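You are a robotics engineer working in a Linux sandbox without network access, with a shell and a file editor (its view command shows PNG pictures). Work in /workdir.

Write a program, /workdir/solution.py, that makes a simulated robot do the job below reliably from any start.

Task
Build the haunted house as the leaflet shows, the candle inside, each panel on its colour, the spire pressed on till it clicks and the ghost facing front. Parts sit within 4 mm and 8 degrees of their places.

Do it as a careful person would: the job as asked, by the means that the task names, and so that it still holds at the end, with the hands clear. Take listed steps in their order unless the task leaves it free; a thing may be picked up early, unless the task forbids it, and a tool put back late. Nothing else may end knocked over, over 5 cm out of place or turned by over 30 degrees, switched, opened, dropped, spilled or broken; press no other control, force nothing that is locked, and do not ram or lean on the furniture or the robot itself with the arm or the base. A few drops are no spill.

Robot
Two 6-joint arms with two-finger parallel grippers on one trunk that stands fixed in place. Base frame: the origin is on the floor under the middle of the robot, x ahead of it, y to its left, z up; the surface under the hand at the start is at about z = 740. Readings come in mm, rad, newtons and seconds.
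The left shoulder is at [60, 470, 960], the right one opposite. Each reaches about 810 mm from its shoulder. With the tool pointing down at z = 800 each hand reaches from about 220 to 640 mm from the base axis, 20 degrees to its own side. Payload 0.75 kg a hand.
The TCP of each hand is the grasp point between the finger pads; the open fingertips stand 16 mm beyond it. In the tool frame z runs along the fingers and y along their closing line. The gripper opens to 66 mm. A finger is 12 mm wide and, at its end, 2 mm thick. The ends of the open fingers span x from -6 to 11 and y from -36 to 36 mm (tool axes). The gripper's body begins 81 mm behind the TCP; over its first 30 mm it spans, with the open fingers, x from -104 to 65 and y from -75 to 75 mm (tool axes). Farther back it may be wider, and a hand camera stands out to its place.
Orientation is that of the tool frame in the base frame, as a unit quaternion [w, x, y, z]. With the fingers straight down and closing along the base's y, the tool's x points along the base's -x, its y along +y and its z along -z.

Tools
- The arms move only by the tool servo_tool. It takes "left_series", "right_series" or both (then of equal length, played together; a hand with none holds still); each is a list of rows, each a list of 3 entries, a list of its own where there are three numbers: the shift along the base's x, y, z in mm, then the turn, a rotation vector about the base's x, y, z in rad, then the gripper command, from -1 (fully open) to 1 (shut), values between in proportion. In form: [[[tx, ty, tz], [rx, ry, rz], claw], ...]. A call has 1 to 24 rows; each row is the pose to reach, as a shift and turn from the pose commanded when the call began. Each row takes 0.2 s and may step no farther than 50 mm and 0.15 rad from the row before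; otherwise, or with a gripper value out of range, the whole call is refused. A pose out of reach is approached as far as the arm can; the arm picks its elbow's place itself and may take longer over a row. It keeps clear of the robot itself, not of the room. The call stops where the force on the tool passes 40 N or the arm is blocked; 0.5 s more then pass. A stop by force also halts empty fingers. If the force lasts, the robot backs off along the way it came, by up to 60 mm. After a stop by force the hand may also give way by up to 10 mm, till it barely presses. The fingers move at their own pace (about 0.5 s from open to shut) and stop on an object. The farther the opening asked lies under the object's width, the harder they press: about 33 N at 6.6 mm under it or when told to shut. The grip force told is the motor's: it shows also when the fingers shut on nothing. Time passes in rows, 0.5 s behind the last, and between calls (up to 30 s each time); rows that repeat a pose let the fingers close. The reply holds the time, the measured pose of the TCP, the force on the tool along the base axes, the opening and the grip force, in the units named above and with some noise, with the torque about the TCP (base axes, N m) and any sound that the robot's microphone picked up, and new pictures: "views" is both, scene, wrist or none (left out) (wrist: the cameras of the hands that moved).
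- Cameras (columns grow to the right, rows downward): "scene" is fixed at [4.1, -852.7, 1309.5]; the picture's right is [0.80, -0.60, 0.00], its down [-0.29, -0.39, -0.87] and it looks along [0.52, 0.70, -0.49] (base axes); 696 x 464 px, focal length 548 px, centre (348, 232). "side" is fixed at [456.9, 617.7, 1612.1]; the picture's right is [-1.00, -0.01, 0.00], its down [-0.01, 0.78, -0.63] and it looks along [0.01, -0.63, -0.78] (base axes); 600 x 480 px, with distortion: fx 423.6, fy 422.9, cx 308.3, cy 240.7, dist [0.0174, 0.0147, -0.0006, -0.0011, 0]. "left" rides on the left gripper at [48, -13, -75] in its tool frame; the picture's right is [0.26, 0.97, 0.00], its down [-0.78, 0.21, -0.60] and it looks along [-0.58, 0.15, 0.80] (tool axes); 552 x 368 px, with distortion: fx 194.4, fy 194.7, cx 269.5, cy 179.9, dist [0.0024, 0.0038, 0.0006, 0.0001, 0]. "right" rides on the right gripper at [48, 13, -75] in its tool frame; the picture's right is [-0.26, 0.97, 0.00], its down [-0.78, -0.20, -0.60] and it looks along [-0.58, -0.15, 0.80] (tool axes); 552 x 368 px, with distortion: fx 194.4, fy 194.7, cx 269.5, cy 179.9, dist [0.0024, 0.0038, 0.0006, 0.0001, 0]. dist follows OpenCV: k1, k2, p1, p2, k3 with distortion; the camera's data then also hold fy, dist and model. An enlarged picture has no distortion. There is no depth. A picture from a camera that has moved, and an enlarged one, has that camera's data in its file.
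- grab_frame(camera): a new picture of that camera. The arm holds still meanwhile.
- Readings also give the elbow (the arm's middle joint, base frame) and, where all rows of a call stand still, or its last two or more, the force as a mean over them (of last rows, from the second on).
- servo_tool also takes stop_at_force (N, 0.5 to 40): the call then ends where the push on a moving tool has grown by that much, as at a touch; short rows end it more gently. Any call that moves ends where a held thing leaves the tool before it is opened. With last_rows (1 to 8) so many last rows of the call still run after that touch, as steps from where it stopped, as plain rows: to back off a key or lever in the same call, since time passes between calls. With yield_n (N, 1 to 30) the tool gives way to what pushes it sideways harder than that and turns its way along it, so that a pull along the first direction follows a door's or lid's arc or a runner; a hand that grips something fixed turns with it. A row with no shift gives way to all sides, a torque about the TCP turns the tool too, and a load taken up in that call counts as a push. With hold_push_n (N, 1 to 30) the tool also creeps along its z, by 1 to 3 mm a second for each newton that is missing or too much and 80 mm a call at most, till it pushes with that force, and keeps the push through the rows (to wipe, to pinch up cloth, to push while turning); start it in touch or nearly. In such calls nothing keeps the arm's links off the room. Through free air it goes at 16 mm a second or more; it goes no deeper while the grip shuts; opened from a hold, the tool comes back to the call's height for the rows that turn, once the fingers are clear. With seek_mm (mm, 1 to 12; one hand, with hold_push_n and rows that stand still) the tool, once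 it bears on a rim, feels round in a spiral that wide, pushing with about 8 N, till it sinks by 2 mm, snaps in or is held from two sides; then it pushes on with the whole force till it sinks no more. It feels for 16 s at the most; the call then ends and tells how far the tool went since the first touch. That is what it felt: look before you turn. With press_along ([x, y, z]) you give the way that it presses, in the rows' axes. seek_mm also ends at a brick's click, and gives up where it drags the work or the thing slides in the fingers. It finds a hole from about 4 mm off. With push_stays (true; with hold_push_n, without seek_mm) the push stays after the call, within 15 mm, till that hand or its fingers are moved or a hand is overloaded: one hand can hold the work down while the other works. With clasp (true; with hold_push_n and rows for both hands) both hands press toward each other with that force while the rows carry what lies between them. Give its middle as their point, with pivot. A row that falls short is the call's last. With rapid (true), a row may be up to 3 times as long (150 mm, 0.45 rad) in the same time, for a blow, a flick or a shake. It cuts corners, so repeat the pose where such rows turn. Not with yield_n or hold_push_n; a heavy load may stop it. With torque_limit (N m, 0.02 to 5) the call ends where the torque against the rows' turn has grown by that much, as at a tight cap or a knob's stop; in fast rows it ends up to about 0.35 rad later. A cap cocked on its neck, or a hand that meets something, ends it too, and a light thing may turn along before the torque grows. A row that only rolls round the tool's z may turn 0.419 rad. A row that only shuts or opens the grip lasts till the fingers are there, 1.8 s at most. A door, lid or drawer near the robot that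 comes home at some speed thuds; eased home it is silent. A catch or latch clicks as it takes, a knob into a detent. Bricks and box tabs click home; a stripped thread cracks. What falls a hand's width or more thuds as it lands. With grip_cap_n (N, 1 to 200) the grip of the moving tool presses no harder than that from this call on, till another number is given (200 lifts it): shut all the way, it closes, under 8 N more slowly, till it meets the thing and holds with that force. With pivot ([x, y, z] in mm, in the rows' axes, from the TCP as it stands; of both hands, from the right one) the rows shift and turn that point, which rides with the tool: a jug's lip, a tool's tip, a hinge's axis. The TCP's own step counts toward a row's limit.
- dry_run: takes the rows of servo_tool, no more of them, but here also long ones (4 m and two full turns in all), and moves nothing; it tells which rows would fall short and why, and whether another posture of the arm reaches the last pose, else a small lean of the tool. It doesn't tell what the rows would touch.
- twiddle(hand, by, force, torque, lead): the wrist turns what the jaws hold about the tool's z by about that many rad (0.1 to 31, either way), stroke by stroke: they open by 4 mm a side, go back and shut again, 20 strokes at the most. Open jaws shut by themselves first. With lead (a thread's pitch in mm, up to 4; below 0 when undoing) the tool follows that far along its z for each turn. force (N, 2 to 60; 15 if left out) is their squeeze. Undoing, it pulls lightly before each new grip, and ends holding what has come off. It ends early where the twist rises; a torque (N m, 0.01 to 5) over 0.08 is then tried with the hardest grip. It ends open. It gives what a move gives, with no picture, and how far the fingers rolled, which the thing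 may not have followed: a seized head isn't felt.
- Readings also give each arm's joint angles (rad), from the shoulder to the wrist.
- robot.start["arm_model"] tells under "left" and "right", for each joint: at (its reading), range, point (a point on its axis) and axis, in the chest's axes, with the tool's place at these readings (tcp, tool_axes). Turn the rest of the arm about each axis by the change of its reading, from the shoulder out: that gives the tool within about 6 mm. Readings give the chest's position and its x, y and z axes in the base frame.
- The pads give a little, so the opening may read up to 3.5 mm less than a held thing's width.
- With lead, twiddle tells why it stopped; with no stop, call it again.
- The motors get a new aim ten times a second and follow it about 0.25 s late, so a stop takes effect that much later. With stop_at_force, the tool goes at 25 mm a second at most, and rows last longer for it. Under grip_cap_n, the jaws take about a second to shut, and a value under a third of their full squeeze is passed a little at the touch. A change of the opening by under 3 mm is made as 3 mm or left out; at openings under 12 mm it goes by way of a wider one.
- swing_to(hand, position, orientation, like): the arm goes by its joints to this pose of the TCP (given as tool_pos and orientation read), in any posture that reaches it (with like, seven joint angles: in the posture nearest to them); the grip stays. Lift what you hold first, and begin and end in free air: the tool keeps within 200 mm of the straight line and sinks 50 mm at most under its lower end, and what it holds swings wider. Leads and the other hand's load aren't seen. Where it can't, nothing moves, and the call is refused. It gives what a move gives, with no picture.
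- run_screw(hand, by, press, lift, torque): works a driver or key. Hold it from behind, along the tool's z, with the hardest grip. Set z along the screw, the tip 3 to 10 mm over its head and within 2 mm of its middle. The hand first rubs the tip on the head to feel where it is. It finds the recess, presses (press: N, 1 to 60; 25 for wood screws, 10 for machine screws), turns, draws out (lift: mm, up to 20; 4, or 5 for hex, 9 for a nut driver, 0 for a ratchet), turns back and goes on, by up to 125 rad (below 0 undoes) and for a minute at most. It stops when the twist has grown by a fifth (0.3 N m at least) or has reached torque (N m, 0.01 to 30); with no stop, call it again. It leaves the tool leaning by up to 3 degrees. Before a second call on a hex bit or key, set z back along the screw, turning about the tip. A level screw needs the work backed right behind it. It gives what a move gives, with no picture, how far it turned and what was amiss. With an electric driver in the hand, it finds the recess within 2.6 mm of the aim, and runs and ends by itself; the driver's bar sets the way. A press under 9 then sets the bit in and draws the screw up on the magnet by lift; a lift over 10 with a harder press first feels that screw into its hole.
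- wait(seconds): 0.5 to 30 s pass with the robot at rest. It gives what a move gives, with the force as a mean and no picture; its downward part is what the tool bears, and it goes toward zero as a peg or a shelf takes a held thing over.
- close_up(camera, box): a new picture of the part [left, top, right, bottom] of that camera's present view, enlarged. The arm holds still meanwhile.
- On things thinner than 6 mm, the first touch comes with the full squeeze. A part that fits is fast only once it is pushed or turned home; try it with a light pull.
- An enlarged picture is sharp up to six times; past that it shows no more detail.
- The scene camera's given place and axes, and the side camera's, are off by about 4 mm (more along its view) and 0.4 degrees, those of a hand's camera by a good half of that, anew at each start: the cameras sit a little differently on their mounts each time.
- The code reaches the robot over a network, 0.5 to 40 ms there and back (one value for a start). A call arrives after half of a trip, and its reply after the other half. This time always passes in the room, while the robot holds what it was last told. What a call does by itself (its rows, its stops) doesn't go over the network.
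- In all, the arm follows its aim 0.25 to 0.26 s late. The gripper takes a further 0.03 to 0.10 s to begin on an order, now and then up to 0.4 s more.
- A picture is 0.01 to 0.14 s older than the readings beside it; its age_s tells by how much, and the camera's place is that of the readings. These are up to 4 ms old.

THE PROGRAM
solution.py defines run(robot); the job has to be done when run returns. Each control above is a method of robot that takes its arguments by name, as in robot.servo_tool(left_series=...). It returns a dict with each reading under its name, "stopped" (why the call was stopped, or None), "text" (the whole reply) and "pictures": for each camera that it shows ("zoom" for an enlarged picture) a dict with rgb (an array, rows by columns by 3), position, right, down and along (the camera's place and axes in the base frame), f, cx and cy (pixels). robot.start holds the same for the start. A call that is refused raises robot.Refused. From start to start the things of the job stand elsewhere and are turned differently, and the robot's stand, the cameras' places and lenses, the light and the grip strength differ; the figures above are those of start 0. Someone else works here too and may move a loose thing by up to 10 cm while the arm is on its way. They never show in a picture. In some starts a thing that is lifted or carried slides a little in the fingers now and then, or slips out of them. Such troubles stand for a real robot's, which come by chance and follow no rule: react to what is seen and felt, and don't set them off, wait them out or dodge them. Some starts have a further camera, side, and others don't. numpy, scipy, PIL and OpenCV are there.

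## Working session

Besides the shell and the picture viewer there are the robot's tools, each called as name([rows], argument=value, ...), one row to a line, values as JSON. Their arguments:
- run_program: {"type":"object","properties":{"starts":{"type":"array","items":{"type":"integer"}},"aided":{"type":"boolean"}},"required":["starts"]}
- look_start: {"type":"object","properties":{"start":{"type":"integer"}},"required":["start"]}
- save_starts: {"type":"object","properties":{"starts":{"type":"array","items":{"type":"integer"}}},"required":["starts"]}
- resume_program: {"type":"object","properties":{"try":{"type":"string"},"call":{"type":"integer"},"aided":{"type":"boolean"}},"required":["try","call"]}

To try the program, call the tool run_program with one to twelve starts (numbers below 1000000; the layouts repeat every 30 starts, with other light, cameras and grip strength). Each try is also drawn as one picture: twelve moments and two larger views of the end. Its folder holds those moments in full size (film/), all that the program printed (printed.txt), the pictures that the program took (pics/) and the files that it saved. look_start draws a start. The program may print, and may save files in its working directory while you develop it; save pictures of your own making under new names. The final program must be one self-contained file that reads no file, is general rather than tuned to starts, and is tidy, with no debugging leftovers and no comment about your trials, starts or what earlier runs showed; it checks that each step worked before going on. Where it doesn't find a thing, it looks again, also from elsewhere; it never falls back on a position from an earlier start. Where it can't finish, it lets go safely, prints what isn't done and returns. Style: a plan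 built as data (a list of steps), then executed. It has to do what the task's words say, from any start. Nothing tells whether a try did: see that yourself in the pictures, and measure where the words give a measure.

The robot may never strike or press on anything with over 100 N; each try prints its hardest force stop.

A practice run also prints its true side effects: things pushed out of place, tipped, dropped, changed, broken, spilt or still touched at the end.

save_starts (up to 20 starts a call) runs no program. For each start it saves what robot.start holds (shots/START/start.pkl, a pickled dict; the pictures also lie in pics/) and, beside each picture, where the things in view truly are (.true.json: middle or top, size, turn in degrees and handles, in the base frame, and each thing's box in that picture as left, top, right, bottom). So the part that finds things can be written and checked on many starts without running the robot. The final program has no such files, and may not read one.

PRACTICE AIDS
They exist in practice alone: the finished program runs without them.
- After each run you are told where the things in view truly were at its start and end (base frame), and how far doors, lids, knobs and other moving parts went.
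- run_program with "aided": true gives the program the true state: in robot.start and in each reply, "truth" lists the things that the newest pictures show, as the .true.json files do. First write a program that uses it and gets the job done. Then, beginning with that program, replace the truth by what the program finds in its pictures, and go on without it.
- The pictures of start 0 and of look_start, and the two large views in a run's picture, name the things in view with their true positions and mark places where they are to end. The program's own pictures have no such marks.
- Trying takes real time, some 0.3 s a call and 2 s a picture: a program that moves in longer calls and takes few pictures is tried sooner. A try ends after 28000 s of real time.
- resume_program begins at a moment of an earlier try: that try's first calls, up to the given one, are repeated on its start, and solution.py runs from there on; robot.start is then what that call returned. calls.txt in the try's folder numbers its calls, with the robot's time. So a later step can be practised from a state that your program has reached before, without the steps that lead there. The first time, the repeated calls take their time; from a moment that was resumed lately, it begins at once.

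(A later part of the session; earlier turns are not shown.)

```bash
cd /workdir; cat src/d_see.py; cat dev/st.py dev/core.py dev/hooks.py
```

```text
# ---------------------------------------------------------------- seeing

def camera_pose(picture):
    u, _, v = np.linalg.svd(np.c_[picture['right'], picture['down'], picture['along']])
    return pose(picture['position'], u @ v)


def sample(image, pixels):
    shape = pixels.shape[:-1]
    flat = pixels.reshape(-1, 2).astype(np.float32)
    flat = np.pad(flat, ((0, -len(flat) % 1024), (0, 0))).reshape(-1, 1024, 2)
    values = cv2.remap(image, flat, None, cv2.INTER_LINEAR, borderMode=cv2.BORDER_REPLICATE)
    return values.reshape(flat.shape[0] * 1024, -1)[:int(np.prod(shape))].reshape(*shape, -1)


def thinned(chosen, most):
    """The numbers of the chosen ones; evenly spread where they are too many."""
    numbers = np.flatnonzero(chosen)
    return numbers[np.linspace(0, len(numbers) - 1, min(most, len(numbers))).astype(int)]


def cast(eye, rays, scenery):
    """For each ray the distance to what it meets first, that solid, its owner and its colour."""
    depth = np.where(rays[:, 2] < -0.05, (TABLE_Z - eye[2]) / np.minimum(rays[:, 2], -0.05), 1e4)
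    solids, owners = np.zeros(len(rays), np.int64), np.zeros(len(rays), np.int64)
    colours = np.tile(log_colour(TABLE), (len(rays), 1))
    for owner, T, model in scenery:
        origin, local = (eye - T[:3, 3]) @ T[:3, :3], rays @ T[:3, :3]
        for solid in model.solids if aimed_at(model, origin, local).any() else ():
            near = np.flatnonzero(aimed_at(solid, origin, local))
            if len(near):
                reach, normals = solid.hit(origin, local[near])
                first = reach < depth[near]
                at = near[first]
                depth[at], solids[at], owners[at] = reach[first], id(solid), id(owner)
                colours[at] = np.nan if solid.colour is None else solid.colour + shade(normals[first] @ T[2, :3])[:, None]
    return depth, solids, owners, colours


def aimed_at(body, origin, rays):
    """Which rays pass through the ball round a solid or a model."""
    to_middle = body.middle - origin
    tangent = to_middle @ to_middle - body.radius ** 2
    return rays @ to_middle > (np.sqrt(tangent) if tangent > 0 else -np.inf)


def shade(normal_z):
    return np.log(0.72 + 0.28 * normal_z)


class Picture:
    """An enlarged picture of a hand camera; it holds while that arm stays where it is."""

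    def __init__(self, arm, data):
        self.arm, self.rgb = arm, data['rgb']
        self.f, self.centre = data['f'], np.array([data['cx'], data['cy']]) - 0.5
        self.size = np.array(self.rgb.shape[1::-1])
        self.plain = self.rgb.astype(np.float32)
        self.log = np.log(cv2.GaussianBlur(self.plain, (0, 0), 0.6) + BLACK_LEVEL)
        self.soft = cv2.blur(self.log, (5, 5))
        arm.refine(camera_pose(data) @ inverse(arm.mount), 1e-4)

    @property
    def pose(self):
        return self.arm.pose @ self.arm.eye

    def pixels(self, seen):
        """Where points, given in the camera's frame, lie in the picture."""
        return self.centre + self.f * seen[..., :2] / np.maximum(seen[..., 2:], 1.0)

    def holds(self, pixels, margin=2):
        return ((pixels > margin) & (pixels < self.size - 1 - margin)).all(-1)

    def rays(self, pixels):
        return unit(np.c_[(pixels - self.centre) / self.f, np.ones(len(pixels))])

    def outline(self, parts, T, scenery, spacing=4.0, most=700):
        """Points on the edges that should show of these parts, which are posed in the frame T."""
        view = inverse(self.pose) @ T
        ends, ids = [], []
        for local, model in parts:
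            eye = inverse(view @ local)[:3, 3]
            for solid in model.solids:
                if solid.sharp:
                    facing = np.einsum('ijk,ik->ij', solid.normals, unit(eye - solid.ends[:, 0]))
                    rim = (facing[:, 0] > 0) != (facing[:, 1] > 0)
                    crease = (facing.min(1) > 0.05) & (np.abs(np.diff(solid.normals @ (T @ local)[2, :3])[:, 0]) > 0.8)
                    ends.append(apply(local, solid.ends[rim | crease]))
                    ids += [id(solid)] * len(ends[-1])
        ends, ids = np.concatenate(ends), np.array(ids)
        drawn = np.clip(self.pixels(apply(view, ends)), -self.size, 2 * self.size)
        lengths = np.linalg.norm(drawn[:, 1] - drawn[:, 0], axis=1)
        marks = np.arange(spacing / 2, lengths.sum(), spacing)
        which = np.searchsorted(lengths.cumsum(), marks)
        share = ((lengths.cumsum()[which] - marks) / lengths[which])[:, None]
        edges = Edges(ends[which, 0] * share + ends[which, 1] * (1 - share), unit(ends[which, 1] - ends[which, 0]), ids[which])
        pixels, _, seen = edges.drawn(self, view)
        edges = edges.only(thinned(self.holds(pixels, 4) & (seen[:, 2] > 15), 2 * most))
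        if not len(edges):
            return edges
        pixels, normals, seen = edges.drawn(self, view)
        probes = (pixels + np.array([-0.3, 0.3, -2.0, 2.0])[:, None, None] * normals).reshape(-1, 2)
        scenery = scenery(T) + [(parts, T @ local, model) for local, model in parts]
        met = cast(self.pose[:3, 3], self.rays(probes) @ self.pose[:3, :3].T, scenery)
        depth, solids, owners, colours = (a.reshape(4, len(pixels), *a.shape[1:]) for a in met)
        ground = self.pose[:3, 3] + self.rays(pixels) @ self.pose[:3, :3].T * depth[..., None]
        unknown = np.isnan(colours[..., 0]) | (solids == 0) & ((np.abs(ground[..., 0] - 460) > 190) | (np.abs(ground[..., 1]) > 600))
        colours[unknown] = sample(self.soft, pixels + np.array([-6.0, 6, -6, 6])[:, None, None] * normals)[unknown] - self.arm.balance
        reach = np.linalg.norm(seen, axis=1)
        in_view = (solids[:2] == edges.solids).any(0) & (depth[:2].min(0) > reach - 3 - reach / self.f * 6)
        in_view &= (depth[2:] > reach - 3 - reach / self.f * 25).all(0) | (owners[2:] == id(parts)).all(0)
        edges.steps = colours[3] - colours[2]
        steady = np.abs(edges.steps - (colours[1] - colours[0])).max(1) < 0.45
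        plain = (np.linalg.norm(edges.steps, axis=1) > 0.12) | (edges.steps.std(1) > 0.02)
        return edges.only(thinned(in_view & steady & plain, most))

    def strength(self, edges, before, after):
        """How well the colour steps from before to after agree with those that the edges should show."""
        expected = edges.steps[:, None]
        step = after - before
        light, expected_light = step.mean(-1), expected.mean(-1)
        tint = expected - expected_light[..., None]
        tint_size = np.linalg.norm(tint, axis=-1)
        by_tint = (step * tint).sum(-1) / np.maximum(tint_size, 0.08)
        sure = np.clip(np.abs(expected_light) / 0.35 - 0.6, 0, 1)
        by_light = sure * light * np.sign(expected_light) + (1 - sure) * 0.4 * np.abs(light)
        return (2 * by_tint + by_light) / (2 * tint_size + np.abs(expected_light) + 0.15)

    def responses(self, edges, view, reach, stride):
        """The edges' strength at steps along their normals."""
        pixels, normals, _ = edges.drawn(self, view)
        count = int(np.ceil(reach / stride))
        half = max(1, int(round(1.0 / stride)))
        steps = np.arange(-count - half, count + half + 1) * stride
        spots = pixels[:, None] + steps[None, :, None] * normals[:, None]
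        along = normals[:, None, ::-1] * [1, -1]
        profile = sum(sample(self.log, spots + k * along) for k in (-1.3, 0, 1.3)) / 3
        response = self.strength(edges, profile[:, :-2 * half], profile[:, 2 * half:])
        return steps[half:-half], response * self.holds(spots[:, half:-half], 1)

    def crossing(self, edges, view, near):
        """Where, close to these offsets along the normals, the colour is halfway between both sides."""
        pixels, normals, _ = edges.drawn(self, view)
        steps = np.arange(-4, 5) * 0.5
        spots = pixels[:, None] + (near[:, None] + steps)[..., None] * normals[:, None]
        along = normals[:, None, ::-1] * [1, -1]
        profile = sum(sample(self.plain, spots + k * along) for k in (-1.3, 0, 1.3)) / 3
        change = profile[:, -1] - profile[:, 0]
        slope = np.maximum((np.diff(profile, axis=1) * change[:, None]).sum(-1), 0) ** 2 + 1e-9
        return near + (slope * (steps[1:] - 0.25)).sum(1) / slope.sum(1)

    def fit(self, parts, T, cover, scenery):
        """Fits the parts as one body, from pose T with this covariance in that frame; scenery(T) tells what else is there."""
        camera = inverse(self.pose)
        edges = self.outline(parts, T, scenery)
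        if len(edges) < 12:
            return Fit(T)
        J = edges.gradient(self, camera @ T)
        doubt = np.sqrt(np.einsum('ij,jk,ik->i', J, cover, J))
        reach = float(np.clip(3 * np.percentile(doubt, 80), 4, 90))
        x, prior = self.vote(edges, camera @ T, cover, reach), np.linalg.inv(cover + 1e-10 * np.eye(6))
        for turn, width in enumerate([min(max(reach / 4, 3), 10), min(max(reach / 8, 2.5), 5), 2.5, 2, 2]):
            if turn in (0, 3) and np.abs(J @ x).max() > 1.5:
                edges = self.outline(parts, T @ from_twist(x), scenery)
                if len(edges) < 12:
                    return Fit(T)
            view = camera @ T @ from_twist(x)
            J = edges.gradient(self, view)
            steps, response = self.responses(edges, view, width + 1, 0.5)
            peaks = (response[:, 1:-1] >= response[:, :-2]) & (response[:, 1:-1] > response[:, 2:])
            rating = np.minimum(response[:, 1:-1], 0.7) * peaks * np.exp(-0.5 * (steps[1:-1] / width) ** 2)
            best = rating.argmax(1)
            power = (response[:, 1:-1] * peaks)[np.arange(len(edges)), best]
            offsets, sure = self.crossing(edges, view, steps[best + 1]), np.clip(power / 0.15 - 0.6, 0, 1)
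            step = np.zeros(6)
            for _ in range(4):
                miss = offsets - J @ step
                weights = sure / (1 + (miss / (0.45 * width)) ** 2) ** 2
                information = (J.T * weights) @ J / EDGE_NOISE ** 2
                step = np.linalg.solve(information + prior, (J.T * weights) @ offsets / EDGE_NOISE ** 2 - prior @ x)
            x = to_twist(from_twist(x) @ from_twist(step))
        good = (sure > 0.4) & (np.abs(miss) < np.maximum(1.3, 0.6 * self.f / edges.drawn(self, view)[2][:, 2]))
        measured = x + np.linalg.lstsq(information, prior @ x, rcond=1e-9)[0]
        contrast = np.minimum((edges.steps ** 2).sum(1), 0.3) * (edges.steps.std(1) > 1e-6)
        share = np.average(good, weights=contrast + 0.01)
        return Fit(T @ from_twist(x), measured, information, share, int(good.sum()), float(x @ prior @ x), edges, good)

    def vote(self, edges, view, cover, reach):
        """The twist, among those that the covariance allows, that lays most edges on the picture's."""
        J = edges.gradient(self, view)
        few = thinned(np.ones(len(edges)), 220)
        stride = max(1.0, reach / 30)
        steps, response = self.responses(edges.only(few), view, reach * 1.3, stride)
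        response = np.clip(response, -0.15, 0.45).astype(np.float32)
        values, vectors = np.linalg.eigh(cover)
        root = vectors * np.sqrt(np.maximum(values, 0))
        lever = J[few] @ root
        random = np.random.default_rng(1)
        guesses = np.zeros((1, 6))
        for blur, size in ((reach / 8, 1.2), (reach / 14, 0.45), (reach / 28, 0.2), (0, 0.07)):
            table = cv2.dilate(response, np.ones((1, 2 * int(blur / stride) + 1), np.uint8))
            trials = np.r_[guesses, np.repeat(guesses, 2400 // len(guesses), 0) + size * random.normal(size=(2400, 6))]
            at = np.rint((trials @ lever.T - steps[0]) / stride).astype(int).clip(0, len(steps) - 1)
            scores = table[np.arange(len(few)), at].mean(1) - 0.002 * (trials ** 2).sum(1)
            guesses = trials[np.argsort(-scores)[:24]]
        return root @ guesses[0]


EDGE_NOISE = 1.5


@dataclass
class Edges:
    points: np.ndarray
    directions: np.ndarray
    solids: np.ndarray
    steps: np.ndarray = None    # the change of colour across each one

    def __len__(self):
        return len(self.points)

    def only(self, which):
        return Edges(*(None if a is None else a[which] for a in vars(self).values()))

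    def drawn(self, picture, view):
        """Their pixels, their normals in the picture and their places in the camera's frame."""
        seen = apply(view, self.points)
        pixels = picture.pixels(seen)
        along = unit(picture.pixels(seen + 0.1 * self.directions @ view[:3, :3].T) - pixels)
        return pixels, along[:, ::-1] * [-1, 1], seen

    def gradient(self, picture, view):
        """How a twist of the thing moves each edge along its normal, in pixels."""
        _, normals, seen = self.drawn(picture, view)
        g = picture.f / seen[:, 2:] * np.c_[normals, -(normals * seen[:, :2]).sum(1) / seen[:, 2]] @ view[:3, :3]
        return np.c_[g, np.cross(self.points, g)]


@dataclass
class Fit:
    pose: np.ndarray
    twist: np.ndarray = None
    information: np.ndarray = None
    share: float = 0.0
    count: int = 0
    surprise: float = 0.0
    edges: Edges = None
    good: np.ndarray = None

    def sound(self, expected=False):
        """Whether it can be trusted; a few edges do for a thing that shows just where it was expected."""
        return self.surprise < 30 and (self.share >= 0.55 and self.count >= 20 or expected and self.share > 0.85 and self.count >= 12)
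"load a dumped state offline"
from dbg import *
import core,hooks,sys,types
sys.modules['hh']=core
class R:
    class Refused(Exception): pass
def state(pattern):
    return hooks.load(sorted(glob.glob('/workdir/runs/'+pattern))[0],R())
def follows(run):
    f=open(glob.glob(f'/workdir/runs/{run}/follow.pkl')[0],'rb'); out=[]
    while True:
        try: out.append(pickle.load(f))
        except EOFError: return out
core.L=lambda *a:None
import glob,os
for _f in sorted(glob.glob('/workdir/src/[a-z]_*.py')):
    exec(compile(open(_f).read(),_f,'exec'))
"development logging: wraps the classes in the namespace g"
import time,pickle,os,cv2,numpy as np
def install(g,truth=None):
    t0=time.time(); log=open('log.txt','w'); st=dict(n=0,pic=None,im=None); os.makedirs('fit',exist_ok=True)
    np.set_printoptions(precision=1,suppress=True,linewidth=200)
    def L(*a): print('%4d'%(time.time()-t0),*a,file=log,flush=True)
    g['L']=L; Scene,Arm,gap,inverse=g['Scene'],g['Arm'],g['gap'],g['inverse']
    def wrap(cls,name,after=None,before=None):
        f=getattr(cls,name)
        def w(self,*a,**k):
            if before: before(self,*a,**k)
            r=f(self,*a,**k)
            if after: after(r,self,*a,**k)
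            return r
        setattr(cls,name,w)
    def pic(p,sc,arm,points=None):
        st['n']+=1; p.n=st['n']; p.im=cv2.resize(p.rgb[:,:,::-1],None,fx=1.5,fy=1.5,interpolation=cv2.INTER_CUBIC); cv2.imwrite('fit/%03d.jpg'%p.n,p.im)
        pickle.dump(dict(rgb=cv2.imencode('.png',p.rgb)[1],f=p.f,centre=p.centre,T=p.pose,side=arm.side,hands={a.side:(a.pose,a.opening,a.q) for a in sc.arms},things={t.name:t.pose for t in sc.present()}),open('fit/%03d.pkl'%p.n,'wb'))
    wrap(Scene,'picture',pic)
    def fit(f,sc,p,t,laden=False):
        L('  p%d %s %s sh %.2f n %d su %.0f'%(p.n,p.arm.side[0],t.name,f.share,f.count,f.surprise),gap(t.pose,f.pose)*[1,1,1,57,57,57])
        if f.edges is not None:
            u,_,_=f.edges.drawn(p,inverse(p.pose)@f.pose)
            for q,ok in zip((u+.5)*1.5-.5,f.good): cv2.circle(p.im,(int(q[0]*16),int(q[1]*16)),14,(0,255,0) if ok else (0,0,255),-1,cv2.LINE_AA,4)
        cv2.putText(p.im,'%d %s %s %.2f'%(p.n,p.arm.side[0],t.name,f.share),(4,20+20*getattr(p,'k',0)),0,.7,(255,0,255),2); p.k=getattr(p,'k',0)+1
        cv2.imwrite('fit/%03d.jpg'%p.n,p.im)
    wrap(Scene,'fit',fit)
    def moved(r,a,reply):
        a.calls=getattr(a,'calls',0)+1
        if a.stopped: L('  STOP',a.side,a.stopped)
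        for line in reply['text'].split('\n'):
            if 'sound' in line.lower() or 'click' in line.lower() or 'thud' in line.lower(): L('  SOUND',line[:200])
    def moved0(a,reply):
        if reply['stopped']: L('  STOP',a.side,reply['stopped'],'opening',reply[a.side+'_opening'],a.pose[:3,3])
        for line in reply['text'].split('\n'):
            if any(w in line.lower() for w in('sound','click','thud','hear')): L('  SOUND',line[:200])
    wrap(Arm,'moved',None,moved0)
    rec=open('follow.pkl','wb'); f0=Arm.follow
    def follow(a,path,free=True,push=np.zeros(3),rest=1):
        q0,l0,bs=a.q.copy(),a.lag(),0; r=f0(a,path,free,push,rest)
        pickle.dump(dict(side=a.side,q0=q0,lag0=l0,path=np.array(path),q=a.q,lag=a.lag(),shift=bs,band=a.band(a.q),free=free,push=push,held=a.held and a.held.name,w=a.chain.weight(a.q),t=time.time()-t0,force=a.force),rec); rec.flush()
        return r
    Arm.follow=follow
    return wrap,L

class Counted:
    "counts the calls, for resuming"
    def __init__(s,robot,n=0): s.__dict__.update(robot=robot,n=n,start=robot.start,Refused=robot.Refused)
    def __getattr__(s,k):
        f=getattr(s.robot,k)
        def w(*a,**kw):
            s.n+=1
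            return f(*a,**kw)
        return w

import sys,types,traceback
def as_module(g):
    m=types.ModuleType('hh'); m.__dict__.update(g); sys.modules['hh']=m
    for v in g.values():
        if isinstance(v,type) and v.__module__==g['__name__']: v.__module__='hh'
def dump(name,robot,obj):
    class P(pickle.Pickler):
        def persistent_id(s,o): return 'robot' if o is robot else None
    os.makedirs('state',exist_ok=True)
    P(open('state/%04d_%s.pkl'%(robot.n,name.replace(' ','_')),'wb')).dump(obj)
def load(path,robot):
    class U(pickle.Unpickler):
        def persistent_load(s,k): return robot
    robot.n=int(os.path.basename(path)[:4])
    b=U(open(path,'rb')).load(); a=b.scene.arms; a[0].mate,a[1].mate=a[1],a[0]
    return b
def main(g,robot,run,resume):
    wrap,L0=install(g); robot=Counted(robot); as_module(g); B=g['Builder']; gap,inverse=g['gap'],g['inverse']; t0=time.time()
    def L(*a):
        if a[0]=='=====':
            dump(a[1]+'_'+a[2],robot,a[3]); a=a[:3]+(robot.n,'cpu',int(time.process_time()))
        L0(*a)
    g['L']=L
    wrap(g['Finder'],'search',lambda r,f,t,near=None:L('search',t.name,r))
    def installed(r,b,step):
        t=b.scene.things[step.part]; S=b.base.pose@b.seats[t]
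        L('PLACED',t.name,min((gap(T,S)*[1,1,1,57,57,57] for T in t.model.alike(t.pose,180)),key=lambda x:np.abs(x[3:]).sum()))
    wrap(B,'install',installed)
    if resume:
        import glob
        off=lambda f:sum(np.abs(a.q-np.array(robot.start[a.side+'_joint angles'])[[0,1,3,4,5,6]]).sum() for a in load(f,robot).scene.arms)
        resume=min([f for p in resume.split(',') for f in glob.glob('/workdir/runs/'+p)],key=off); L0('resume',resume,off(resume))
        b=load(resume,robot); fresh=g['kit']()
        for n,t in b.scene.things.items(): t.model=g['ghost_model'](bool(t.model.turns)) if n=='ghost' else fresh[n]
        b.handler.vantages={t:[] for t in b.scene.things.values()}; b.handler.refusals={t:0 for t in b.scene.things.values()}
        b.seats={b.scene.things[s.part]:g['flat_pose'](*s.seat[:3],s.seat[3]*g['DEG']) for s in g['PLAN'] if s.seat}
        g['Builder']=lambda robot,plan:b
        flags=[f.split(':')[0] for f in open('/workdir/dev/flags').read().split() if f.split(':')[1] in resume]
        if 'nopress' in flags:
            p0=g['Handler'].press; g['Handler'].press=lambda s,arm,most:most>25 and p0(s,arm,most)
        if 'noway' in flags:
            r0=B.plan_route; left=[2]
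            def pr(s,thing,*a,**k):
                if left[0]: left[0]-=1; raise g['NoWay'](thing)
                return r0(s,thing,*a,**k)
            B.plan_route=pr
        k=[(s.action+'_'+s.part).replace(' ','_') for s in g['PLAN']].index(os.path.basename(resume)[5:-4]); g['PLAN']=g['PLAN'][k:k+int(open('/workdir/dev/nsteps').read())]
    try: run(robot)
    except Exception:
        L(traceback.format_exc()); print(traceback.format_exc()[-600:])
    L('END',robot.n,'cpu',int(time.process_time())); print('time',int(time.time()-t0),'cpu',int(time.process_time()))
```

```bash
cd /workdir; cat src/c_world.py | sed -n 1,372p
```

```text
# ---------------------------------------------------------------- what is known

class Belief:
    """One Kalman filter over the errors of all arms and things."""

    def __init__(self):
        self.cover = np.zeros((0, 0))
        self.members = []

    def enrol(self, member, deviations):
        n, k = len(self.cover), len(deviations)
        self.cover = np.pad(self.cover, (0, k))
        member.span = np.arange(n, n + k)
        self.members.append(member)
        self.loosen(member.span, np.diag(np.square(deviations)))

    def fade(self, span, keep):
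        self.cover[span, :] *= keep
        self.cover[:, span] *= keep

    def transform(self, span, A):
        self.cover[span, :] = A @ self.cover[span, :]
        self.cover[:, span] = self.cover[:, span] @ A.T

    def loosen(self, span, cover):
        self.cover[np.ix_(span, span)] += cover

    def correct(self, H, measured, information, noise):
        """Takes in a measured twist H x, known with this information and this further noise."""
        S = H @ self.cover @ H.T + noise
        weight = np.linalg.solve(np.eye(6) + information @ S, information)
        lever = self.cover @ H.T
        step = lever @ weight @ measured
        self.cover = self.cover - lever @ weight @ lever.T
        self.cover = (self.cover + self.cover.T) / 2 + np.diag((0.03 * step) ** 2)
        for member in self.members:
            member.absorb(step[member.span])


class Thing:
    """A rigid thing, posed relative to its holder: the room (None), another thing or an arm."""

    def __init__(self, belief, name, model):
        self.belief, self.name, self.model = belief, name, model
        self.holder, self.local, self.placed = None, np.eye(4), False
        self.home, self.missed, self.fast = None, False, False
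        self.haunts = {}    # by host, a spot in which it may sit
        belief.enrol(self, np.zeros(6))

    @property
    def pose(self):
        return self.local if self.holder is None else self.holder.pose @ self.local

    @property
    def found(self):
        return self.placed and (not isinstance(self.holder, Thing) or self.holder.found)

    def put(self, holder, local, deviations):
        self.holder, self.local, self.placed = holder, local, True
        self.belief.fade(self.span, 0)
        self.loosen(deviations)

    def loosen(self, deviations):
        """Adds doubt about its pose, given in its holder's axes; in a hand it turns about the pads."""
        A = adjoint(inverse(self.local) @ pose(PAD if isinstance(self.holder, Arm) else self.local[:3, 3]))
        self.belief.loosen(self.span, A @ np.diag(np.square(deviations)) @ A.T)

    def hand_to(self, holder, deviations):
        self.put(holder, self.pose if holder is None else inverse(holder.pose) @ self.pose, deviations)

    def count_as(self, T):
        """Takes the one of its alike poses that is nearest to T for its pose."""
        turn = min(self.model.alike(np.eye(4)), key=lambda turn: norm(gap(self.pose @ turn, T)[3:]))
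        self.local = self.local @ turn
        self.belief.transform(self.span, adjoint(inverse(turn)))

    def absorb(self, step):
        self.local = self.local @ from_twist(step)

    def jacobian(self):
        """How the filter's errors move this thing, as twists in the base frame."""
        J = np.zeros((6, len(self.belief.cover))) if self.holder is None else self.holder.jacobian()
        J[:, self.span] = adjoint(self.pose)
        return J


# ---------------------------------------------------------------- the arms

class Chain:
    """An arm's nominal kinematics: waist, shoulder, elbow, forearm roll, wrist pitch and roll."""

    def __init__(self, model, chest):
        real = [0, 1, 3, 4, 5, 6]
        points, at = np.array(model['point']), np.array(model['at'])[real]
        self.limits = np.array(model['range'])[real]
        self.shoulder = points[1] + chest
        self.sign = np.sign(model['axis'][0][2])
        self.upper = (rot_z(self.sign * at[0]) @ rot_y(at[1])).T @ (points[3] - points[1]) * [1, 0, 1]
        self.lean = np.arctan2(self.upper[0], self.upper[2])
        self.fore = norm(points[5] - points[3])
        self.hand = norm(np.array(model['tcp']) - points[5])

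    def links(self, q):
        """The tool's pose, a point on each joint's axis with the axis, and the forearm's pose."""
        s = self.sign
        A = rot_z(s * q[0])
        elbow = self.shoulder + A @ rot_y(q[1]) @ self.upper
        B = A @ rot_y(q[1] + q[2])
        wrist = elbow + B[:, 2] * self.fore
        C = B @ rot_z(s * q[3])
        R = C @ rot_y(q[4]) @ rot_z(s * q[5])
        return (pose(wrist + R[:, 2] * self.hand, R),
                np.array([self.shoulder, self.shoulder, elbow, wrist, wrist, wrist]),
                np.array([s * UP, A[:, 1], A[:, 1], s * B[:, 2], C[:, 1], s * R[:, 2]]), pose(elbow, C))

    def forward(self, q):
        return self.links(q)[0]

    def jacobian(self, q, point):
        """The shift of a point that rides with the tool, and the tool's turn, for each joint."""
        _, pivots, axes, _ = self.links(q)
        return np.c_[np.cross(axes, point - pivots), axes].T

    def angles(self, T):
        """The joint angles for tool poses, with the elbow up and the wrist bent forward."""
        w = T[..., :3, 3] - T[..., :3, 2] * self.hand - self.shoulder
        upper, s = norm(self.upper), self.sign
        bend = np.arccos(np.clip(((w * w).sum(-1) - upper ** 2 - self.fore ** 2) / (2 * upper * self.fore), -1, 1))
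        heading = np.arctan2(w[..., 1], w[..., 0])
        pitch = (np.arctan2(np.hypot(w[..., 0], w[..., 1]), w[..., 2])
                 - np.arctan2(self.fore * np.sin(bend), upper + self.fore * np.cos(bend)))
        ch, sh, cp, sp = (f(a)[..., None] for a in (heading, pitch + bend) for f in (np.cos, np.sin))
        ahead = ch * T[..., 0, :3] + sh * T[..., 1, :3]
        x, y, z = cp * ahead - sp * T[..., 2, :3], ch * T[..., 1, :3] - sh * T[..., 0, :3], sp * ahead + cp * T[..., 2, :3]
        return np.stack([s * heading, pitch - self.lean, bend + self.lean, s * np.arctan2(y[..., 2], x[..., 2]),
                         np.arccos(np.clip(z[..., 2], -1, 1)), s * np.arctan2(z[..., 1], -z[..., 0])], -1)

    def strain(self, q):
        """How awkward postures are: stretched, near a singular wrist or twisted; inf beyond the limits."""
        bend, pitch = q[..., 2] - self.lean, q[..., 4]
        allowed = ((q > self.limits[:, 0] + 0.1) & (q < self.limits[:, 1] - [0.1, 0.06, 0.1, 0.1, 0.1, 0.1])).all(-1)
        allowed &= (bend > 0.2) & (pitch > 0.22) & (pitch < 1.85 + 0.4 * np.cos(q[..., 5]))
        cost = sum((np.maximum(short, 0) / size) ** 2 for short, size in ((0.8 - bend, 0.3), (0.55 - bend, 0.12), (0.7 - pitch, 0.3)))
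        return np.where(allowed, cost + 0.08 * q[..., 3] ** 2 + 0.04 * q[..., 5] ** 2, np.inf)

    def within(self, q):
        """The nearest posture that is not stretched, singular or at a limit."""
        low, high = self.limits.T + [[0.08], [-0.05]]
        low[2], low[4], high[4] = self.lean + 0.15, 0.2, 1.9 + 0.4 * np.cos(q[5])
        return np.clip(q, low, high)

    def weight(self, q):
        """Roughly the torque of the arm's own weight on each joint, in N m."""
        T, pivots, axes, _ = self.links(q)
        shoulder, elbow, wrist = pivots[1:4]
        masses = [(0.8, shoulder + 0.7 * (elbow - shoulder), 2), (0.73, elbow + 0.63 * (wrist - elbow), 4),
                  (0.9, apply(T, (-5, 0, -120)), 6)]
        torque = np.zeros(6)
        for mass, centre, joints in masses:
            arm = centre - pivots[:joints]
            torque[:joints] += 9.81e-3 * mass * (arm[:, 0] * axes[:joints, 1] - arm[:, 1] * axes[:joints, 0])
        return torque


class Arm:
    """One arm: its readings, what it truly does, and moves that make up for its joints' friction."""

    ZERO, SAG, SLACK, STAND, MOUNT = (slice(k, k + 6) for k in range(0, 30, 6))
    SLACK_SIZE = np.array([1.2, 0.8, 0.8, 1.5, 1.5, 2.0]) * 1e-3
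    STIFFNESS = np.array([210.0, 220.0, 300.0, 68.0, 70.0, 25.0])

    def __init__(self, robot, belief, side):
        self.robot, self.belief, self.side, self.mate = robot, belief, side, None
        start = robot.start
        model = start['arm_model'][side]
        self.chain = Chain(model, np.array(start['chest position']))
        self.flank = np.sign(self.chain.shoulder[1])
        self.errors = np.zeros(30)
        belief.enrol(self, np.r_[np.array([1.2, 0.6, 0.6, 3, 3, 3]) * DEG, 0, 5e-4, 1e-3, 5e-3, 5e-3, 5e-3,
                                 self.SLACK_SIZE, spread(4, 3, 0.3, 0), spread(1.8, 1.8, 0.25, 0.25)])
        self.lens = start['pictures'][side]
        self.read(start)
        self.q = np.array(model['at'])[[0, 1, 3, 4, 5, 6]]
        self.mount = inverse(self.chain.forward(self.q)) @ camera_pose(self.lens)
        self.command = self.chain.forward(self.q)
        self.in_step = False
        self.claw, self.stopped, self.clicked = -1.0, None, False
        self.held, self.held_width, self.grip = None, 0.0, None
        self.balance = np.zeros(3)

    # what it truly does

    def read(self, reply):
        side = self.side
        self.opening = reply[side + '_opening']
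        self.force = np.array(reply.get(side + '_mean force', reply[side + '_ft_force']))
        self.q = np.array(reply[side + '_joint angles'])[[0, 1, 3, 4, 5, 6]]
        self.refine(pose(reply[side + '_tool_pos'],
                         Rotation.from_quat(np.roll(reply[side + '_orientation'], -1)).as_matrix()), 1e-3)

    def refine(self, T, angle_noise):
        """Sharpens the rounded joint readings by the tool pose that was read with them."""
        scale = np.r_[[1 / 0.1] * 3, [1 / angle_noise] * 3]
        J = self.chain.jacobian(self.q, T[:3, 3]) * scale[:, None]
        miss = gap(self.chain.forward(self.q), T) * scale
        self.q = self.q + np.linalg.solve(J.T @ J + np.eye(6) / 1e-3 ** 2, J.T @ miss)

    def true_angles(self, q):
        e = self.errors
        return q + e[self.ZERO] + e[self.SLACK] + e[self.SAG] * self.chain.weight(q)

    def stand(self):
        return pose(self.chain.shoulder) @ from_twist(self.errors[self.STAND]) @ pose(-self.chain.shoulder)

    def pose_at(self, q):
        return self.stand() @ self.chain.forward(self.true_angles(q))

    @property
    def pose(self):
        return self.pose_at(self.q)

    def body(self, q, opening=None):
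        """The posed models of the hand and the forearm at these readings."""
        hand, _, _, forearm = self.chain.links(self.true_angles(q))
        stand = self.stand()
        return [(stand @ hand, hand_model(round(self.opening if opening is None else opening))), (stand @ forearm, FOREARM)]

    @property
    def eye(self):
        """The camera's true pose in the tool frame."""
        return self.mount @ from_twist(self.errors[self.MOUNT])

    def absorb(self, step):
        self.errors += step

    def jacobian(self, of_camera=False):
        J = np.zeros((6, len(self.belief.cover)))
        joints = self.chain.jacobian(self.true_angles(self.q), np.zeros(3))
        J[:, self.span] = np.c_[joints, joints * self.chain.weight(self.q), joints, adjoint(pose(self.chain.shoulder)),
                                adjoint(self.pose @ self.eye) * of_camera]
        return J

    def posture(self, T):
        """The readings at which the tool truly has this pose."""
        angles = self.chain.angles(inverse(self.stand()) @ T)
        return 2 * angles - self.true_angles(angles)

    def postures(self, poses):
        """Roughly the readings for many tool poses."""
        return self.chain.angles(inverse(self.stand()) @ poses) - self.errors[self.ZERO]

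    def strain(self, poses):
        return self.chain.strain(self.postures(poses))

    def forearm_at(self, T):
        return self.chain.links(self.chain.angles(T))[3], FOREARM

    # moving

    def band(self, q):
        """How far each joint reads off its command while it rises (row 0) and falls (row 1)."""
        w = self.chain.weight(q)
        return 1e-3 * np.array([[-2.5, -3.2 + 1.1 * w[1], -0.5, -3 + 8 * w[3], -4.7 + 8 * w[4], -3],
                                [2.5, 5.7 + 4.9 * w[1], 13.5, 2.3 + 8 * w[3], 3.4 + 8 * w[4], 2.6]])

    def lag(self):
        """How far each joint reads off its command now."""
        J = self.chain.jacobian(self.q, self.command[:3, 3])
        scale = np.r_[1, 1, 1, 200, 200, 200]
        lag = np.zeros(6)
        for _ in range(3):
            miss = gap(self.command, self.chain.forward(self.q - lag)) * scale
            lag += np.linalg.solve((J.T * scale ** 2) @ J + 25 * np.eye(6), (J.T * scale) @ miss)
        return lag

    def moved(self, reply):
        before = self.q
        self.read(reply)
        keep = np.exp(-np.abs(self.q - before).max() / 0.15) * 0.9
        span = self.span[self.SLACK]
        self.errors[self.SLACK] *= keep
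        self.belief.fade(span, keep)
        self.belief.loosen(span, np.diag(self.SLACK_SIZE ** 2 * (1 - keep ** 2)))
        self.stopped = reply['stopped']
        self.clicked |= any(sound in reply['text'] for sound in ('snap', 'click'))
        for arm in (self, self.mate) if self.stopped else ():
            arm.read(reply)
            arm.command, arm.in_step = arm.chain.forward(arm.q), False
        if self.held and (self.opening < 1 or 'left the tool' in (self.stopped or '')):
            thing, self.held = self.held, None
            thing.hand_to(None, np.zeros(6))
            thing.placed = False
            raise Trouble(f'the {thing.name} slipped out')

    def get_in_step(self):
        """Rows count from the commanded pose, which a stop of either arm leaves unknown; a swing on the spot sets it anew."""
        T = self.chain.forward(self.q - self.band(self.q).mean(0))
        try:
            reply = self.robot.swing_to(hand=self.side, position=T[:3, 3].tolist(), like=np.insert(self.q, 2, 0).tolist(),
                                        orientation=np.roll(Rotation.from_matrix(T[:3, :3]).as_quat(), 1).tolist())
        except self.robot.Refused:
            return
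        self.command, self.in_step = T, True
        self.moved(reply)

    def play(self, commands, claws=None, **options):
        """Sends commanded tool poses as rows; False if the robot stopped them."""
        claws = [self.claw] * len(commands) if claws is None else claws
        rows, last = [], self.command
        for T, claw in zip(commands, claws):
            x = gap(last, T)
            parts = int(max(norm(x[:3]) / 48, norm(x[3:]) / 0.14)) + 1
            rows += [(between(last, T, (k + 1) / parts), claw) for k in range(parts)]
            last = T
        for first in range(0, len(rows), 20):
            series = [[*np.reshape(gap(self.command, T), (2, 3)).tolist(), float(claw)] for T, claw in rows[first:first + 20]]
            reply = self.robot.servo_tool(**{self.side + '_series': series}, **options)
            self.command, self.claw = rows[first:first + 20][-1]
            self.moved(reply)
            if self.stopped:
                return False
        return True

    def follow(self, path, free=True, push=np.zeros(3), rest=1):
        """Leads the joints through these readings, each one ahead by its friction and by a push."""
        lag = self.lag()
        if not self.in_step:
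            band = self.band(self.q)
            lag = np.clip(lag, band[0], band[1]) if free else lag
            self.command = self.chain.forward(self.q - lag)
        path = np.array([self.q] + list(path))
        ways, commands = np.zeros(6), []
        for k in range(1, len(path)):
            ahead = path[min(k + 2, len(path) - 1)] - path[k - 1]
            ways = np.where(np.abs(ahead) > 6e-4, np.sign(ahead), ways)
            band = self.band(path[k])
            wanted = np.where(ways > 0, band[0], np.where(ways < 0, band[1], np.clip(lag, band[0], band[1])))
            if k == 1 and np.abs(wanted - lag).max() > 8e-3:
                commands.append(self.chain.forward(path[0] - lag - 0.9 * (wanted - lag)))
            lag = wanted
            give = self.chain.jacobian(path[k], self.chain.forward(path[k])[:3, 3])[:3].T @ push / 1e3 / self.STIFFNESS
            commands.append(self.chain.forward(path[k] - lag + give))
        done = self.play(commands + commands[-1:] * rest)
        if free and np.abs(self.q - path[-1]).max() > 0.03:
            self.in_step = False
        return done

    def line(self, goal, step, start=None):
        """Readings along the straight line to a true pose, or None where it can't be followed."""
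        q = self.q if start is None else start
        origin = self.pose_at(q)
        x = gap(origin, goal)
        count = int(max(norm(x[:3]), norm(x[3:]) * 250) / step) + 1
        path = []
        for k in range(count):
            last, q = q, self.posture(between(origin, goal, (k + 1) / count))
            if q[2] < self.chain.lean + 0.05 or np.abs(q - last).max() > 0.5:
                return None
            path.append(q)
        return path

    def glide(self, goal, step=12.0, **options):
        path = self.line(goal, step)
        if path is None:
            raise Trouble(f'the {self.side} arm cannot follow its line')
        return self.follow(path, **options)

    def fingers(self, opening, rows=2):
        claw = float(np.clip(1 - opening / 33, -1, 1))
        self.play([self.command] * rows, [claw] * rows)
```

```bash
cd /workdir; ls runs/037_start196/state; cat runs/036_start196/printed.txt | tail -20; ls runs/036_start196/pics | tail -12; cat runs/036_start196/pics/701*.json; sed -n 1,60p dev/dbg.py; grep -n "def ghost_model" -A28 src/b_models.py
```

```text
0000_survey_base.pkl
0082_install_candle.pkl
0122_slide_base.pkl
0179_install_post_1.pkl
0210_install_post_2.pkl
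0242_install_post_3.pkl
0273_install_post_4.pkl
0303_install_yellow_panel.pkl
0303_slide_panel_rack.pkl
0357_install_green_panel.pkl
0402_install_orange_panel.pkl
0440_install_purple_panel.pkl
0478_install_ceiling.pkl
0514_install_roof.pkl
0554_install_spire.pkl
0600_install_pumpkin.pkl
0641_install_ghost.pkl
0681_install_tree.pkl
0712_install_fence_1.pkl
0745_install_fence_2.pkl
0778_inspect_base.pkl
the ghost is not where it was; trying again
Stopped: the ghost is nowhere to be seen. Not done: install ghost, install tree, install fence 1, install fence 2, inspect base
798_zoom.json
798_zoom.png
801_zoom.json
801_zoom.png
804_zoom.json
804_zoom.png
807_zoom.json
807_zoom.png
809_zoom.json
809_zoom.png
811_zoom.json
811_zoom.png
{"position": [368.0, -481.8, 932.0], "right": [-0.3679, 0.7663, 0.5267], "down": [0.7673, -0.0697, 0.6374], "along": [0.5253, 0.6387, -0.5624], "f": 506.5, "cx": 264.3, "cy": 429.9, "age_s": 0.041}from core import *
import pickle,time
np.set_printoptions(precision=2,suppress=True,linewidth=200)
def draw(pic,fits,k=2):
    im=cv2.resize(pic.rgb[:,:,::-1],None,fx=k,fy=k,interpolation=cv2.INTER_CUBIC)
    for f in fits:
        if f.edges is None: continue
        u,_,_=f.edges.drawn(pic,inverse(pic.pose)@f.pose)
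        for p,g in zip((u+.5)*k-.5,f.good): cv2.circle(im,(int(p[0]*16),int(p[1]*16)),7*k,(0,255,0) if g else (0,0,255),-1,cv2.LINE_AA,4)
    return im
def wire(im,pic,T,solids,col=(255,255,0),k=2,allv=False):
    view=inverse(pic.pose)@T; eye=inverse(view)[:3,3]
    for s in solids:
        fc=np.einsum('ijk,ik->ij',s.normals,unit(eye-s.ends[:,0]))
        m=((fc[:,0]>0)!=(fc[:,1]>0))|((fc.min(1)>0)&((s.normals[:,0]*s.normals[:,1]).sum(1)<0.8))
        for a,b in apply(view,s.ends[m]):
            if a[2]<3 and b[2]<3: continue
            if a[2]<3: a=b+(a-b)*(b[2]-3)/(b[2]-a[2])
            if b[2]<3: b=a+(b-a)*(a[2]-3)/(a[2]-b[2])
            u=np.clip((pic.pixels(np.array([a,b]))+.5)*k-.5,-3e4,3e4)
            cv2.line(im,tuple((u[0]*16).astype(int)),tuple((u[1]*16).astype(int)),col,1,cv2.LINE_AA,4)
    return im
class Still:
    "a saved picture with a fixed pose"
    def __new__(cls,d):
        p=Picture.__new__(StillPic); p.rgb=d['rgb']; p.f=d['f']; p.centre=d['centre']; p.size=np.array(p.rgb.shape[1::-1])
        p.plain=p.rgb.astype(np.float32); p.log=np.log(cv2.GaussianBlur(p.plain,(0,0),.6)+BLACK_LEVEL); p.soft=cv2.blur(p.log,(5,5)); p.T=d['T']; p.d=d; return p
class StillPic(Picture):
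    @property
    def pose(self): return self.T
def keep(sc,pic,name,**more):
    return dict(name=name,rgb=pic.rgb,f=pic.f,centre=pic.centre,T=pic.pose,side=pic.arm.side,hands={a.side:(a.pose,a.opening) for a in sc.arms},q=pic.arm.q,**more)
def truth(robot,name,k=0):
    return [t for t in robot.start['truth'] if name in t['name']][k]
def saved(run,n):
    import types
    d=pickle.load(open(glob.glob(f'/workdir/runs/{run}/fit/{n:03d}.pkl')[0],'rb')); d['rgb']=cv2.imdecode(d['rgb'],1); p=Still(d); p.arm=types.SimpleNamespace(balance=np.zeros(3))
    p.hands=[(None,T,fingers_model(round(o)) if h==d['side'] else hand_model(round(o))) for h,(T,o,q) in d['hands'].items()]
    return p
135:def ghost_model(faced):
136-    """With its face, its wavy hem and its square foot, or round while it is not known where the face is."""
137-    solids = [lathe([(12, 15.2), (35, 14), (42, 13.2), (48, 11.2), (52.5, 6.6), (54.3, 2.5)], WHITE)]
138-    if faced:
139-        fold = np.r_[lathe([(0, 16.1), (14, 15)]).corners, [(17.9, 0, 0), (-17.9, 0, 0)]]
140-        solids += [Solid(fold @ rot_z(k * np.pi / 4), WHITE) for k in range(4)] + [block((12, 12), -12, 0, WHITE, sharp=False)]
141-        solids += [Solid(apply(pose(at, rot_x(np.pi / 2)), lathe([(-0.4, r), (0.4, r)], sides=12).corners), HOLE)
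142-                   for at, r in zip(FACE, (1.9, 1.9, 2.3))]
143-    else:
144-        solids += [lathe([(0, 17), (14, 15)], WHITE, sharp=False), lathe([(-12, 5), (0, 7)], WHITE, sides=12, sharp=False)]
145-    headings = range(0, 360, 15) if faced else (0,)
146-    return Model(solids, int(faced), 12, grasps([(0, 30)], 28, range(-105, 106, 15), headings, short=3), (0, 97),
147-                 stands=True, bother=5)
148-
149-
150-def tree_model():
151-    outlines = [[(-15.8, 0), (15.8, 0), (7, 20.5), (-7, 20.5)], [(-7, 20.5), (7, 20.5), (4.3, 80), (-4.3, 80)],
152-                [(-4.3, 80), (4.3, 80), (0, 115)]]
153-    for branch in ([(5.9, 44.5), (18.6, 52), (26.7, 71.5), (5.4, 55)], [(4.8, 69.5), (14.5, 76.5), (20.3, 96), (4.3, 80)]):
154-        outlines += [branch, [(-x, z) for x, z in branch]]
155-    return Model([slab(outline, 6, BARK) for outline in outlines] + [tenon(20, 6, 13, BARK, 1.5)], 2, 13,
156-                 grasps([(0, 52), (0, 75)], 6) + grasps([(-11, 84), (11, 84)], 6, cost=0.5)
157-                 + grasps([(0, 97)], 6, range(-50, 51, 10), cost=1.5)
158-                 + grasps([(0, 30)], 6, (-60, -50, -40, 40, 50, 60, 70), cost=0.3)
159-                 + grasps([(0, 31)], 13, (-70, -60, 60, 70, 80), (90,), cost=1, short=2))
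160-
161-
162-def fence_model():
163-    solids = [block((80, 6), 0, 5, WHITE), block((80, 6), 20.7, 25.7, WHITE), tenon(56, 6, 13, WHITE, 1.5)]
```

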